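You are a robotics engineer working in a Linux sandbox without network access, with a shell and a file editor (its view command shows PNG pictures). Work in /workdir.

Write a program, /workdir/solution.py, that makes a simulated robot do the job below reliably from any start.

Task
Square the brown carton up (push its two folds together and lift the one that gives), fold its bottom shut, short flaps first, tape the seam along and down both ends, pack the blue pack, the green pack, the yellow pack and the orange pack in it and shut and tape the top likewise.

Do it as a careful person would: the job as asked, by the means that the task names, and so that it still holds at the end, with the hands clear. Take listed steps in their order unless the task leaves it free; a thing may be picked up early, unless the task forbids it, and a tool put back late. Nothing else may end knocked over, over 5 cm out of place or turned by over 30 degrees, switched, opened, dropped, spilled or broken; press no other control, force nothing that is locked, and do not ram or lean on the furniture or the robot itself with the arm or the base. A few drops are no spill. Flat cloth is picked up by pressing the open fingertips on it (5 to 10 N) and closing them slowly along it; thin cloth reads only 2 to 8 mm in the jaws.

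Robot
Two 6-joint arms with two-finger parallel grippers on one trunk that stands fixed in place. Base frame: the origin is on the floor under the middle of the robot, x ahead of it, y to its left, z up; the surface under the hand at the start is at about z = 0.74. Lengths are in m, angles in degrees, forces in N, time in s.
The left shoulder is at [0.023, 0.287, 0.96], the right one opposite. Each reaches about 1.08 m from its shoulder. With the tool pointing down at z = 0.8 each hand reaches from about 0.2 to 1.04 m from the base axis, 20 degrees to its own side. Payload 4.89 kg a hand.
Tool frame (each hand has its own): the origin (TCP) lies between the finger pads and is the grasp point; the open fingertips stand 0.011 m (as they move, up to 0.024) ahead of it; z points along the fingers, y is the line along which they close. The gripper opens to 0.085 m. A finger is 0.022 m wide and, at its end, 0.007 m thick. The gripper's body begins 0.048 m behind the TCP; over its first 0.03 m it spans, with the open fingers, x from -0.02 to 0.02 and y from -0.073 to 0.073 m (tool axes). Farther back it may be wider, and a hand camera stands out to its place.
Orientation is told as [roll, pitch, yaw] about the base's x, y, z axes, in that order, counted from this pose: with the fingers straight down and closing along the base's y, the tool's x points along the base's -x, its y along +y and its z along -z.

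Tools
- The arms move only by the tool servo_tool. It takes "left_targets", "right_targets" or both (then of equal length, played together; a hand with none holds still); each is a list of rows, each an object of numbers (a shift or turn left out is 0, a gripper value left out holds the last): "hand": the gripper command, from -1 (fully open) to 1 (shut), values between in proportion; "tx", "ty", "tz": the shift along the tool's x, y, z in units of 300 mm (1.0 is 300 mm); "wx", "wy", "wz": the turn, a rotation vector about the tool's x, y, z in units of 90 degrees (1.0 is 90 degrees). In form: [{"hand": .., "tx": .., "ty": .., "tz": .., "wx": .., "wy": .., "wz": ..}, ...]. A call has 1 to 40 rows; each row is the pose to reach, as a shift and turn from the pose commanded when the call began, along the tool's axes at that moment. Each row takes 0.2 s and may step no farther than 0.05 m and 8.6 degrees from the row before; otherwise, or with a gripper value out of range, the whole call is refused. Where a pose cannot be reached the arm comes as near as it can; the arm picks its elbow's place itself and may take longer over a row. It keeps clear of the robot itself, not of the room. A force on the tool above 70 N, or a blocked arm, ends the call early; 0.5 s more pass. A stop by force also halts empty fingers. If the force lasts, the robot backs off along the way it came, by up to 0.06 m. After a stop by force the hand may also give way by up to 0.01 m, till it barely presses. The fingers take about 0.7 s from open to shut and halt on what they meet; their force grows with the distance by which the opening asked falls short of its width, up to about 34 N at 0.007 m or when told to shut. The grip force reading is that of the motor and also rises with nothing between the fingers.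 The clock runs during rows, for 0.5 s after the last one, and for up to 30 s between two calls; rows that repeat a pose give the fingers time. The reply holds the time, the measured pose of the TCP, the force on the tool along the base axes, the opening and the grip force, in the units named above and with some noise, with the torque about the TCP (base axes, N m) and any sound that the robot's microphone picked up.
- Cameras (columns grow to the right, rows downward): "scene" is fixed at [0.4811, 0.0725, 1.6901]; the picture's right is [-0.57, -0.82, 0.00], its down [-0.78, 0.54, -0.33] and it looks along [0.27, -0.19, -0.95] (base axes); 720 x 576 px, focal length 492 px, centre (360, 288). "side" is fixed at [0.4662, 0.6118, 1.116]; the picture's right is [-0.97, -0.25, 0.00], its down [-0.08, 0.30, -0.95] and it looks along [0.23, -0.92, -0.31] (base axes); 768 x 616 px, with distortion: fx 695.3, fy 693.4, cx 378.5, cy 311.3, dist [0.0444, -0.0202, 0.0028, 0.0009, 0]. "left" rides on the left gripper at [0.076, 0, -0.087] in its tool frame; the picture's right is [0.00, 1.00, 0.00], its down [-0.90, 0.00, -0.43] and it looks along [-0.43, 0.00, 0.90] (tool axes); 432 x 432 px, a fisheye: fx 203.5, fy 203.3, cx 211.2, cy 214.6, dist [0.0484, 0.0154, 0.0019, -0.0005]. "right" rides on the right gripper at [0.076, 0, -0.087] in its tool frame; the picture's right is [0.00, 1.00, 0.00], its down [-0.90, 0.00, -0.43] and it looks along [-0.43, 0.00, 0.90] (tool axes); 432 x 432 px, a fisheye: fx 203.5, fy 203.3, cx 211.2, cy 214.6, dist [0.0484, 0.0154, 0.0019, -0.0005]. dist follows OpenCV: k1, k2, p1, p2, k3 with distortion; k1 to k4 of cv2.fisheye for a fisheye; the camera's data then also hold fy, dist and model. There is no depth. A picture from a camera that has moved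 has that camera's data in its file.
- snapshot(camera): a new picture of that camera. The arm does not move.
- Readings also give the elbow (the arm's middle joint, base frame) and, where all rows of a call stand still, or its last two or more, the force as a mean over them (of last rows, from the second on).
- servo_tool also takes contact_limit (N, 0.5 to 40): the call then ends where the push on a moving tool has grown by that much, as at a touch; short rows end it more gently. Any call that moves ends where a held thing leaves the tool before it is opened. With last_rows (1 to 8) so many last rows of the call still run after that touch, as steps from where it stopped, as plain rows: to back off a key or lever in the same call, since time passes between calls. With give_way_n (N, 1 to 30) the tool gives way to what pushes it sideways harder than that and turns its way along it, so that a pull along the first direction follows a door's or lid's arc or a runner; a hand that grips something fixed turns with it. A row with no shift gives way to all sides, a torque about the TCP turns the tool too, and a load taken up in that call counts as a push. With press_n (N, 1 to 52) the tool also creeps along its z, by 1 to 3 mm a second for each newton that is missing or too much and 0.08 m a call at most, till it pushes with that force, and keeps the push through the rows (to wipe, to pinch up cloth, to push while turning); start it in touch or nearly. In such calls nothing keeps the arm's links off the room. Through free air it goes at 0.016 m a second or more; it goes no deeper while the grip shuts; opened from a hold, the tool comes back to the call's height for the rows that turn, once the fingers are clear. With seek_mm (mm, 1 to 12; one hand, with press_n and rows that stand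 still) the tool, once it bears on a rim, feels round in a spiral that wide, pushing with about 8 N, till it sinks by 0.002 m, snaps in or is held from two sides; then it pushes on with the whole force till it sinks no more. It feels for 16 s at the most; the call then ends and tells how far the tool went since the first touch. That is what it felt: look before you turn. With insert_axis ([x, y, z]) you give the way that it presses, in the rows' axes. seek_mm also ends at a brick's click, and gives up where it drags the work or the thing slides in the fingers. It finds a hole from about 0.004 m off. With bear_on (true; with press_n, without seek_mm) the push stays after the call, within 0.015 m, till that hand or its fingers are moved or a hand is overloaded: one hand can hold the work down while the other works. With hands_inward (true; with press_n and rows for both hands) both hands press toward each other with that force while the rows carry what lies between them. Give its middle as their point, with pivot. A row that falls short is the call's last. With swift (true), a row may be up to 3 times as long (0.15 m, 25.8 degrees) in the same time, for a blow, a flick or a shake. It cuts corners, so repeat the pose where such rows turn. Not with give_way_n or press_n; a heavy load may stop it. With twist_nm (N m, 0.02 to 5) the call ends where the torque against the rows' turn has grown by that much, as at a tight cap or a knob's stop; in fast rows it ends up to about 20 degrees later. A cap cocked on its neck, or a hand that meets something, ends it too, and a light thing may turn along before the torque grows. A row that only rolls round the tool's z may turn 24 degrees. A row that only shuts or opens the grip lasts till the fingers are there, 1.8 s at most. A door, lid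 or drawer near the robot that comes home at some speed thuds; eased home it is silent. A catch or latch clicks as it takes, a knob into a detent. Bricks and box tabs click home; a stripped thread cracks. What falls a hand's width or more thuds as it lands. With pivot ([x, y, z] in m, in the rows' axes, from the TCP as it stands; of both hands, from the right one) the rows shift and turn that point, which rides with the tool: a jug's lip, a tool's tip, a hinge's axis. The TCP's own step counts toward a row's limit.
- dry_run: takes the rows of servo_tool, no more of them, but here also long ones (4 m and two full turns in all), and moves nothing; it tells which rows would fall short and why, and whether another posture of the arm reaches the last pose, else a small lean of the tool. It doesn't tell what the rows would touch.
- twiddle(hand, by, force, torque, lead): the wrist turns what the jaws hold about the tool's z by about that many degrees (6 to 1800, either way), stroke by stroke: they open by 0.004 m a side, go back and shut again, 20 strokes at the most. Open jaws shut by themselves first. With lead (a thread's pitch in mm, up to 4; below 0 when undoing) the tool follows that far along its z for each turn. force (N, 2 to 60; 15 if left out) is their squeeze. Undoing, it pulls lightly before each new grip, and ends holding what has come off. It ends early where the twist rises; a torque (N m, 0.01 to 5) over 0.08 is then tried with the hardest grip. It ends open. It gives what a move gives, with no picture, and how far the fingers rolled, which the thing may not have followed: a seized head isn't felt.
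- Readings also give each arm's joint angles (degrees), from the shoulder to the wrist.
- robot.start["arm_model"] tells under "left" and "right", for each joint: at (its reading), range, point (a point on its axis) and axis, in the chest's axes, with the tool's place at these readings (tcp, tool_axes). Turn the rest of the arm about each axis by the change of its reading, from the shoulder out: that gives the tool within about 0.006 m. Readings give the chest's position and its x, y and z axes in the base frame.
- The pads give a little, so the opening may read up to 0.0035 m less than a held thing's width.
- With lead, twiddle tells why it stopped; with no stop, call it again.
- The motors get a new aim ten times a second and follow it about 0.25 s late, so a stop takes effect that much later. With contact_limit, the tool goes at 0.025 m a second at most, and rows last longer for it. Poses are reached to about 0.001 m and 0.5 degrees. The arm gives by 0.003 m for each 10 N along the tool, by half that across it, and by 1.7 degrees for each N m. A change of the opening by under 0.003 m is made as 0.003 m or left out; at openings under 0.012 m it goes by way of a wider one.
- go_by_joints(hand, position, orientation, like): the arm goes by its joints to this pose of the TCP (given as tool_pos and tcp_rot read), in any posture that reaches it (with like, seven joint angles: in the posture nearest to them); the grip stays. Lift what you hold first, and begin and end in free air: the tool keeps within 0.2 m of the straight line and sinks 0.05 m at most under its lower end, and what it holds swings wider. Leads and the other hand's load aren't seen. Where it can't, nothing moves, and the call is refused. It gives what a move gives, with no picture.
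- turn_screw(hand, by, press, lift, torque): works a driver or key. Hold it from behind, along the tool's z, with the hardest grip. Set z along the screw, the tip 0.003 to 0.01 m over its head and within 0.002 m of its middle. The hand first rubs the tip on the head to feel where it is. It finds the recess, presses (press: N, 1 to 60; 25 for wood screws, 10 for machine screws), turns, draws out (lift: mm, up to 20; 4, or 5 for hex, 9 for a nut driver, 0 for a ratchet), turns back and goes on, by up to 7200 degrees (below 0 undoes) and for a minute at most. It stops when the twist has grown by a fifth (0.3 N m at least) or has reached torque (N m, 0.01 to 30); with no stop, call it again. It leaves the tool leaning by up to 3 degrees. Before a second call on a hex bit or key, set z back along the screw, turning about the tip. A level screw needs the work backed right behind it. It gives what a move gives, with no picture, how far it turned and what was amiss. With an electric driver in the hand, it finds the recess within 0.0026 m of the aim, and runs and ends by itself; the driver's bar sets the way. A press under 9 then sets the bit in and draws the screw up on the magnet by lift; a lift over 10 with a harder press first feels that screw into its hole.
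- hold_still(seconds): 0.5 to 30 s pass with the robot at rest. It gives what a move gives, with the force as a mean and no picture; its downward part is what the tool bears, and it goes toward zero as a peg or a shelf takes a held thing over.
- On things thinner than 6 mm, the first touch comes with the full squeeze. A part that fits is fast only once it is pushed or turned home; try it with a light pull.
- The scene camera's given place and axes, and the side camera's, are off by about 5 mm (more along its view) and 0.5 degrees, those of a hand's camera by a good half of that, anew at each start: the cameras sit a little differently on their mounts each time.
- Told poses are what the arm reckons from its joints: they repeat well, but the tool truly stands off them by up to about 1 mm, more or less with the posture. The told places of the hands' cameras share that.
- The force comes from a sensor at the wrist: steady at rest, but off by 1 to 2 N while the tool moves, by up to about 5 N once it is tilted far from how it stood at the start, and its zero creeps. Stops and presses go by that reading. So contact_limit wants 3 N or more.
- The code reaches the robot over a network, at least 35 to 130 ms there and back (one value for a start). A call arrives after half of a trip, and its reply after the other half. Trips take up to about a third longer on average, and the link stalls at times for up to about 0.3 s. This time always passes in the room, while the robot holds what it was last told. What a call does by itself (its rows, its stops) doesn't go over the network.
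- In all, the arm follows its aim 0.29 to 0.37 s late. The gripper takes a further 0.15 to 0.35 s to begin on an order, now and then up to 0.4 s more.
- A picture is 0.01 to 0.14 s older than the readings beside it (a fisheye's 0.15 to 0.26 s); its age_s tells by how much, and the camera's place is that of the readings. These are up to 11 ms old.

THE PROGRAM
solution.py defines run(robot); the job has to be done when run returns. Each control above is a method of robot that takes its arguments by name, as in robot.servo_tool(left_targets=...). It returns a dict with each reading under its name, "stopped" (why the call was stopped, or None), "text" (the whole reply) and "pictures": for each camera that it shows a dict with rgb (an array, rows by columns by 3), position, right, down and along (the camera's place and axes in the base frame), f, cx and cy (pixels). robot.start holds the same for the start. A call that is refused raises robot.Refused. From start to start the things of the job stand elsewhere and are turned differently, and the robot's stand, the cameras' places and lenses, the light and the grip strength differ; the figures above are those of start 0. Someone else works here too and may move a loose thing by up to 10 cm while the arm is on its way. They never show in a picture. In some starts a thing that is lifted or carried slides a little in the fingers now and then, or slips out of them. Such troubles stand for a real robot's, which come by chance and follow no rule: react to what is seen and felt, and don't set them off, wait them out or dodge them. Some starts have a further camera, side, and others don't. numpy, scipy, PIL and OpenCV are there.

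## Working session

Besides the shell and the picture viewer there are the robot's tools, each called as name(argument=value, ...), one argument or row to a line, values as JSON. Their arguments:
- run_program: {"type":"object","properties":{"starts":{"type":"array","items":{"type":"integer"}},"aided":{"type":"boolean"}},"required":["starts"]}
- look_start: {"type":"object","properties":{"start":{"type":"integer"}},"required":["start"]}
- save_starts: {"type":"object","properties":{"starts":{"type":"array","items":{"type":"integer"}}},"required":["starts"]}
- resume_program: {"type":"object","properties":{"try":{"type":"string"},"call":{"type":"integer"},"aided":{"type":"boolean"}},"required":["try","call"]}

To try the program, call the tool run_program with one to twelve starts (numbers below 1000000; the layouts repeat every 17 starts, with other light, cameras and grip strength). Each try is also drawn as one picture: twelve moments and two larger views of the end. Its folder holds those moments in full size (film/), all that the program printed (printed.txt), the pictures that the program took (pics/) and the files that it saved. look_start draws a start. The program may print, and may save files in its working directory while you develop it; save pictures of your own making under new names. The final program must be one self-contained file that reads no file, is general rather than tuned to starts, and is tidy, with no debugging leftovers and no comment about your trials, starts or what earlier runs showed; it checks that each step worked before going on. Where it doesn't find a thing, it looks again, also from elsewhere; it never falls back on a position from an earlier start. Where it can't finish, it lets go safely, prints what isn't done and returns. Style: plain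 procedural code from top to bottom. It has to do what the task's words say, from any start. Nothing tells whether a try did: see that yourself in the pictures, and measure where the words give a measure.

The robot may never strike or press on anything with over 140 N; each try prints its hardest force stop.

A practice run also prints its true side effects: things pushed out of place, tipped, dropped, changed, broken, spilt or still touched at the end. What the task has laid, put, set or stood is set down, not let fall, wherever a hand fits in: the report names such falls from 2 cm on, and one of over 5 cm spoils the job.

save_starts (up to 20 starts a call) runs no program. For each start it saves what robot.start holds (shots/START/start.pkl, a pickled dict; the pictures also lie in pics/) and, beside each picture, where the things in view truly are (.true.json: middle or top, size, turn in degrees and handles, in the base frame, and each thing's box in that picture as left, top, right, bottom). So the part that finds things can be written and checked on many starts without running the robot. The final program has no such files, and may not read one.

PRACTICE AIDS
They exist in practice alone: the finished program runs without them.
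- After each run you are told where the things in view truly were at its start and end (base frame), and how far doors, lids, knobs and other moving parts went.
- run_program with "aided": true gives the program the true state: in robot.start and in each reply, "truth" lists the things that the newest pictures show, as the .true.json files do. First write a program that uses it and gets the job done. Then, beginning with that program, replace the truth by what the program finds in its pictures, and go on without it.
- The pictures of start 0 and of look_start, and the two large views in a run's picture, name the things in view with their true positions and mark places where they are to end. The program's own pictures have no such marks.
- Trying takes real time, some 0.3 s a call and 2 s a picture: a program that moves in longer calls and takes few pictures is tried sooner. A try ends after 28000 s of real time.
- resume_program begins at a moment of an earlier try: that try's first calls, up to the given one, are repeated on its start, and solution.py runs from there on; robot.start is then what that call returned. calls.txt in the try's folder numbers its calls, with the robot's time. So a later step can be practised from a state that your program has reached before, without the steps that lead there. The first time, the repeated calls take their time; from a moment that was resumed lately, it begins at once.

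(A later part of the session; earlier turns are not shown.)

```bash
cd /workdir && sed -n 1270,1666p solution.py
```

```text
    if np.any(abs(handle[:3]) > [16, 10, 10]):
        grip(right=0.065)
        return False
    if world["gun home"] is None:
        world["gun home"] = world["gun"]
    world["held"] = {"name": "tape gun", "hand": "right", "width": HANDLE_SIZE[1], "handle": handle}
    move(step=0.01, right=shifted(grasp, UP * 0.03))
    rise(0.97, "right")
    return see_gun_hold()[1]


def put_gun_back():
    """Lowers the held gun onto the place that it was taken from."""
    home = world["gun"] = world["gun home"]
    travel(right=raised("right", home @ gun_hold(), 1.0))
    rest = home @ see_gun_hold()[0]
    move(step=0.025, right=shifted(rest, UP * 0.025))
    move(step=0.004, touch=3, right=shifted(rest, -UP * 0.008))
    world["held"] = None
    grip(right=0.06)
    rise(1.0, "right")


def take_gun():
    """Picks the gun up, again and again till it sits well in the fingers."""
    for _ in range(6):
        if world["gun home"] is not None:
            fetch_gun()
        gun = see_gun()
        try:
            if gun[2, 2] < 0.5:
                lay_gun_flat(gun)
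            elif lift_gun(gun @ gun_hold()):
                return
            elif world["held"]:
                put_gun_back()
        except Slip as slip:
            print(f"Picking the tape gun up: {slip}.")
        rise(1.0, "right")
    raise Trouble("the tape gun cannot be picked up")


def return_gun():
    """Sees to it that the gun lies where it was taken from."""
    if world["gun home"] is None:
        return
    for _ in range(3):
        if world["held"]:
            put_gun_back()
        distance, angle = gap_between(see_gun(), world["gun home"])
        if distance < 0.02 and angle < 10:
            world["gun home"] = None
            return
        take_gun()
    raise Trouble("the tape gun does not stay in its place")


def gun_at(box, along, height, lean):
    """The gun with its roller at this place over the seam, its handle leaning the way it travels."""
    x, z = blend(-UP, box[:3, 0], lean), -box[:3, 1]
    return tool_with(ROLLER, place(box, [along, 0, height]), np.column_stack([x, np.cross(z, x), z]))


def roll(box, *stations, step=0.005):
    """Moves the roller through stations (along, height, lean), allowing for how the gun now sits in the fingers."""
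    hold, _ = see_gun_hold()
    link["heard"] = ""
    move(step=step, swing=3, right=[gun_at(box, *station) @ hold for station in stations])


def stroke(box, *stations):
    """Rolls on, and listens that tape comes off the roll in one piece."""
    roll(box, *stations)
    if "rip" not in link["heard"] or "snap" in link["heard"]:
        raise Trouble("the tape does not follow the roller")


def hold_beside(box):
    """Takes the left hand off the seam, to hold the carton down beside it."""
    along, across = box[:3, 0], box[:3, 1]

    def beside(lean):
        axes = tool_axes(along * lean - across * 0.6 - UP, -along)
        return [touching(place(box, [-0.05, 0.058, HALF_HEIGHT + above]), UP, axes, SHUT)
                for above in (0.04, 0.014, 0.002)]

    path = beside(least_lean("left", beside, (0.5, 0.7, 0.9, 1.1)))
    move(step=0.008, left=shifted(link["aim"]["left"], UP * 0.04 - along * 0.02))
    grip(left=SHUT)
    move(left=path[:2])
    tare("left")
    move(step=0.004, left=path[2])
    bear("left", 22)


def lay_strip(box):
    """Rolls the tape up the far end wall, along the seam and down the near end wall, and cuts it."""
    along = box[:3, 0]
    bear("left", 18)  # any stop of the right hand has eased the left one's hold too
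    travel(right=gun_at(box, 0.16, 0.1, 0) @ gun_hold())
    roll(box, (0.14, 0.006, 0), step=0.02)
    roll(box, (0.135, 0.006, 0))
    tare("right")
    roll(box, (0.114, 0.006, 0))
    box = shifted(box, -along * (bear("right", 6.5, along, give=0.0015) - 0.0065))
    roll(box, (0.1075, 0.014, 0))

    height = 0.059
    stroke(box, (0.1075, 0.024, 0), (0.110, 0.04, 10), (0.112, 0.052, 20), (0.112, 0.058, 20), (0.108, 0.0605, 20),
           (0.099, height, 20))
    for station, lean in zip(np.linspace(0.0695, -0.108, 7), (20, 22, 26, 31, 37, 44, 50)):
        if -0.03 < station < 0:
            hold_beside(box)
        height -= bear("right", 7.5, give=0.0007, deepest=0.007)
        stroke(box, (station, height, lean))

    # Pressed onto the edge, the leaning gun would jam; so it goes round the edge clear of it.
    roll(box, (-0.116, 0.063, 55), (-0.128, 0.06, 58), (-0.129, 0.045, 58))
    tare("right")
    roll(box, (-0.121, 0.044, 58))
    wall = -0.121 + bear("right", 7.5, -along, give=0.0007)
    stroke(box, (wall, 0.012, 58))
    for lean in (50, 45, 41, 37, 33):
        roll(box, (wall, 0.012, lean))
        if "snap" in link["heard"]:
            break
    roll(box, (-0.13, 0.014, lean), (-0.15, 0.016, lean))
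    move(step=0.02, right=shifted(link["aim"]["right"], UP * 0.1))


# ---------------------------------------------------------------- packing

def pack_hold(size, side, lean):
    """The pose of the tool in a pack's frame, with the camera to one side (a heading) and the wrist leaning there."""
    return pose([0, 0, 0.028 - size[2] / 2], tool_axes(blend(-UP, -toward(side), lean), toward(side)))


def held_width(size, side):
    return size[0] if side % 180 else size[1]


def room_for(balls, name):
    """The smallest gap between some balls and the carton or a pack other than the named one."""
    blocks = [(frame, np.array(size) / 2) for other, (frame, size) in world["packs"].items() if other != name]
    return min(clearance(*block, balls) for block in blocks + [(world["carton"], OPEN_CARTON)])


def arm_clearance(hand, name, target, opening):
    """The smallest gap between an arm at this pose and the carton, the other packs and the bench; -1 out of reach."""
    angles = posture(hand, target)
    if angles is None:
        return -1.0
    apart = (min(opening, OPEN) + FINGER_THICKNESS) / 2
    tips = grid([-0.01, 0.01], [-apart, apart], [0.01], [0.0]).reshape(-1, 4)
    body, tips = (np.column_stack([place(target, balls[:, :3]), balls[:, 3]]) for balls in (HAND_BALLS, tips))
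    balls = np.vstack([body, arm_balls(hand, angles)])
    return min(room_for(np.vstack([balls, tips]), name), *(balls[:, 2] - balls[:, 3] - BENCH))


def place_in_carton(size, side):
    """The frame of a pack on the lower of two piles, turned so that the hand's camera is toward the middle."""
    end = min((-1, 1), key=lambda end: round(pile_at(place(world["carton"], [end * 0.048, 0, 0])), 3))
    point = place(world["carton"], [end * 0.048, 0, 0])
    return level_pose(*point[:2], heading_of(world["carton"]) + 90 + 90 * end + side, pile_at(point) + size[2] / 2)


def workable(hand, name, grasp, width):
    """Whether the hand can get to this pose on the bench, and away from it, past the carton."""
    hover = shifted(grasp, UP * 0.09)
    if any(arm_clearance(hand, name, stop, width + 0.02) < 0.004 for stop in (grasp, hover)):
        return False
    way = [[*point, 0.05] for point in np.linspace(hover[:3, 3], raised(hand, hover, 0.99)[:3, 3], 5)]
    return clearance(world["carton"], OPEN_CARTON, way) > 0


def direct_way(name, frame, size):
    """The hand and the side of a hold with which the pack goes straight into the carton, if any does."""
    ways = []
    for hand, side in [(hand, side) for hand in HANDS for side in (0, 180)]:
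        hold = pack_hold(size, side, 12)
        grasp, inside = frame @ hold, place_in_carton(size, side) @ hold
        if workable(hand, name, grasp, size[1]) and reaches(hand, inside, shifted(inside, UP * 0.2)):
            ways.append((min(arm_clearance(hand, name, grasp, SHUT), 0.02), posture(hand, grasp)[2], hand, side))
    return (*max(ways)[2:], 12, None) if ways else None


def free_for_pack(name, point, room):
    """Whether a pack at this point is well on the bench, this far from the other things."""
    return (0.05 < point[0] - world["edge"] < 0.34 and point[1] < world["left"]
            and clearance(pose(point, np.eye(3)), np.zeros(3), pack_balls(but=name) + gun_balls()) > room
            and clearance(world["carton"], OPEN_CARTON, [*point, 0]) > room)


def relay_way(name, frame, size):
    """A hand, a hold and a free place on the bench from which the pack can go on into the carton."""
    spots = grid(world["edge"] + np.arange(0.06, 0.22, 0.05), np.arange(-0.45, 0.25, 0.03), [frame[2, 3]])
    spots = sorted((spot for spot in spots.reshape(-1, 3) if free_for_pack(name, spot, 0.05)),
                   key=lambda spot: np.linalg.norm(spot - frame[:3, 3]) + 2 * np.linalg.norm(spot - shoulder("right"))
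                   - free_for_pack(name, spot, 0.075))
    for hand, side, lean in [(hand, side, lean) for sides in ((0, 180), (90, 270))
                             for lean in (12, -10, 25, -25, 38, -38) for hand in HANDS for side in sides]:
        hold, width = pack_hold(size, side, lean), held_width(size, side)
        if width > OPEN - 0.012 or not workable(hand, name, frame @ hold, width):
            continue
        for spot in [spot for spot in spots if hand == "right" or spot[1] > world["carton"][1, 3]]:
            for goal in [pose(spot, turn(UP, heading_of(frame) + swing)) for swing in (0, 30, -30, 60, -60, 90, -90)]:
                if workable(hand, name, goal @ hold, width) and direct_way(name, goal, size):
                    return hand, side, lean, goal
    return None


def pushing_path(frame, size, slide, axes):
    """The poses in which shut fingers come down behind a pack, slide it and leave again."""
    back = -unit(slide)
    overhang = max(0.0, back @ axes[:, 2]) / -axes[2, 2] * (size[2] - 0.008)
    behind = frame[:3, 3] + UP * (0.016 - size[2] / 2) + back * (abs(back @ frame[:3, :3]) @ size / 2 + overhang)
    on, loose, away = touching(behind, back, axes, SHUT), back * 0.008, -axes[:, 2]
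    return [shifted(on, by) for by in (loose + away * 0.15, loose + away * 0.05, loose,
                                       slide, slide + loose, slide + loose + away * 0.15)]


def slide_way(name, frame, size):
    """A slide that gives the hands more room at a pack or brings it nearer; with a hand and its path."""
    def merit(slide):
        room = max(arm_clearance(hand, name, shifted(frame, slide) @ pack_hold(size, side, lean), size[1] + 0.02)
                   for hand in HANDS for side in (0, 180) for lean in (12, -25, 25))
        return np.clip(room, -0.03, 0.02) - 0.1 * np.linalg.norm(frame[:3, 3] + slide - shoulder("left"))

    def free(slide):
        footprint = place(frame, grid(*[np.linspace(-1, 1, 5) * (span / 2 - 0.004) for span in size[:2]], [0]))
        swept = [[*(point + slide * share), 0] for point in footprint.reshape(-1, 3) for share in (0.4, 0.7, 1.0)]
        return room_for(swept, name) > 0 and free_for_pack(name, frame[:3, 3] + slide, 0.0)

    slides = [frame[:3, :3] @ toward(side) * length for side in (0, 90, 180, 270) for length in (0.04, 0.07, 0.1)]
    slants = [tool_axes(toward(heading) * lean - UP, toward(heading + camera)) for lean in (0.2, 0.5, 0.9, 1.2)
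              for camera in (180, 0) for heading in sorted(range(-150, 151, 30), key=abs)]
    for slide in sorted(filter(free, slides), key=merit, reverse=True):
        for hand, axes in [(hand, axes) for axes in slants for hand in HANDS]:
            path = pushing_path(frame, size, slide, axes)
            if all(arm_clearance(hand, name, stop, SHUT) > 0.008 for stop in path[::-1]):
                return slide, hand, path
    raise Trouble(f"the {name} pack cannot be reached")


def slide_pack(name, frame, size):
    """Pushes a pack that neither hand can take to a better place."""
    slide, hand, path = slide_way(name, frame, size)
    grip(**{hand: SHUT})
    come_down(0.99, **{hand: path[0]})
    move(step=0.02, **{hand: path[1]})
    if move(step=0.005, touch=6, **{hand: path[2]}):
        raise Trouble(f"the fingers find no room behind the {name} pack")
    move(step=0.008, **{hand: path[3:]})
    world["packs"][name] = shifted(frame, slide), size
    rise(0.99, hand)
    park(hand)


def take_pack(name):
    """Picks a pack up. Returns the side of the hold and, if it cannot go straight in, a place to relay it to."""
    frame, size = world["packs"][name]
    for _ in range(5):
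        way = direct_way(name, frame, size) or relay_way(name, frame, size)
        if way is None:
            slide_pack(name, frame, size)
            see_carton("upright", reach=0.05, swing=15)
            park("right")
            frame, size = see_pack(name)
            continue
        hand, side, lean, relay = way
        hold, width = pack_hold(size, side, lean), held_width(size, side)
        grip(**{hand: width + 0.02})
        come_down(1.0, **{hand: shifted(frame @ hold, UP * 0.09)})
        seen = note_packs(snapshot(hand), name)
        if seen is not None and world["packs"][name][1] == size:
            seen = min((seen, seen @ pose([0, 0, 0], turn(UP, 180))), key=lambda one: gap_between(frame, one)[1])
            shift, angle = gap_between(frame, seen)
            if shift < 0.02 and angle < 12:
                frame = seen
                break
        rise(1.0, hand)
        park(hand)
        frame, size = see_pack(name)
    else:
        raise Trouble(f"the {name} pack cannot be reached")
    move(step=0.02, **{hand: shifted(frame @ hold, UP * 0.04)})
    if move(step=0.005, touch=6, **{hand: frame @ hold}):
        raise Trouble(f"the fingers have come down on the {name} pack")
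    grip(**{hand: SHUT})
    if not grips(hand, width):
        raise Trouble(f"the {name} pack is not between the fingers")
    world["packs"][name] = frame, size
    world["held"] = {"name": f"{name} pack", "hand": hand, "width": width, "pack": name, "hold": hold, "from": frame}
    move(step=0.015, **{hand: shifted(frame @ hold, UP * 0.08)})
    rise(0.99, hand)
    return side, relay


def set_down(goal, clear):
    """Lowers the held pack, upright over the last stretch (clear), onto what lies under the goal, and lets go."""
    name, hand, hold, width = (world["held"][key] for key in ("pack", "hand", "hold", "width"))
    travel(**{hand: raised(hand, goal @ hold, 0.99)})
    world["packs"][name] = goal, world["packs"][name][1]
    move(step=0.02, **{hand: [shifted(goal @ hold, UP * above) for above in (clear, 0.03)]})
    move(step=0.004, touch=3, **{hand: shifted(goal @ hold, -UP * 0.015)})
    world["held"] = None
    grip(**{hand: width + 0.012})
    move(step=0.02, **{hand: shifted(goal @ hold, UP * clear)})
    rise(0.99, hand)
    park(hand)


def pack_one(name):
    """Moves a pack till it is seen in the carton."""
    park(*HANDS)
    for _ in range(4):
        if in_carton(see_pack(name)[0][:3, 3]):
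            world["packed"][name] = world["packs"].pop(name)
            return
        side, relay = take_pack(name)
        if relay is None:
            set_down(place_in_carton(world["packs"][name][1], side), 0.19)
        else:
            set_down(relay, 0.09)
    raise Trouble(f"the {name} pack is not in the carton")


# ---------------------------------------------------------------- the job

def withdraw(hand):
    """Backs a hand away from whatever it touches, and up."""
    here = link["aim"][hand] = tool_pose(hand)
    if here[2, 3] < 1.05:
        back = shifted(here, UP * 0.01 - here[:3, 2] * 0.025)
        if not reaches(hand, back):
            back = shifted(back, unit(shoulder(hand) - here[:3, 3]) * 0.025)
        move(step=0.015, **{hand: back})
        move(step=0.02, **{hand: raised(hand, back, 1.05)})


def let_go():
    """Puts back what a hand still holds, and parks both hands."""
    if world["held"] and "handle" in world["held"]:
        move(step=0.01, right=raised("right", tool_pose("right"), min(tool_pose("right")[2, 3] + 0.12, 1.25)))
        withdraw("left")
        park("left")
        put_gun_back()
    withdraw("left")
    withdraw("right")
    if world["held"]:
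        set_down(world["held"]["from"], 0.09)
    park(*HANDS)


def attempt(title, step, *arguments):
    """Does a step, again after letting go if it has not worked; tells whether it is done."""
    for tries in range(6):
        try:
            if tries:
                let_go()
            step(*arguments)
            return True
        except Trouble as trouble:
            print(f"Trying to {title}: {trouble}.")
    return False


def shut_and_tape(before, after):
    """Folds the upper flaps and tapes them; before and after are the carton's states."""
    fold_flaps(set_for_work(after if world["short flaps in"] else before))
    box = see_carton(after)
    take_gun()
    lay_strip(box)
    rise(box[2, 3] + 0.16, "left")
    park("left")
    attempt("put the tape gun back", return_gun)
    check_tape(see_carton(after))
    world["short flaps in"] = False


def run(robot):
    link.update(robot=robot, reply=robot.start)
    steps = [("draw the hands back", let_go),
             ("find the things on the bench", survey),
             ("square the carton up", square_up),
             ("stand it bottom up", roll_over, "tube", "standing"),
             ("shut and tape its bottom", shut_and_tape, "standing", "bottom up"),
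             ("lay it on its side", roll_over, "bottom up", "on its side"),
             ("stand it upright", roll_over, "on its side", "upright"),
             ("set it ready for packing", set_for_work, "upright"),
             *[(f"pack the {name} pack", pack_one, name) for name in PACKS],
             ("shut and tape its top", shut_and_tape, "upright", "closed")]
    tidying = [("let go", let_go), ("put the tape gun back", return_gun), ("take the hands clear", let_go)]
    while steps and attempt(*steps[0]):
        steps.pop(0)
    undone = [title for title, *_ in steps] + [title for title, step in tidying if not attempt(title, step)]
    print(f"Not done: {'; '.join(undone)}." if undone else "The carton is packed, shut and taped.")
```

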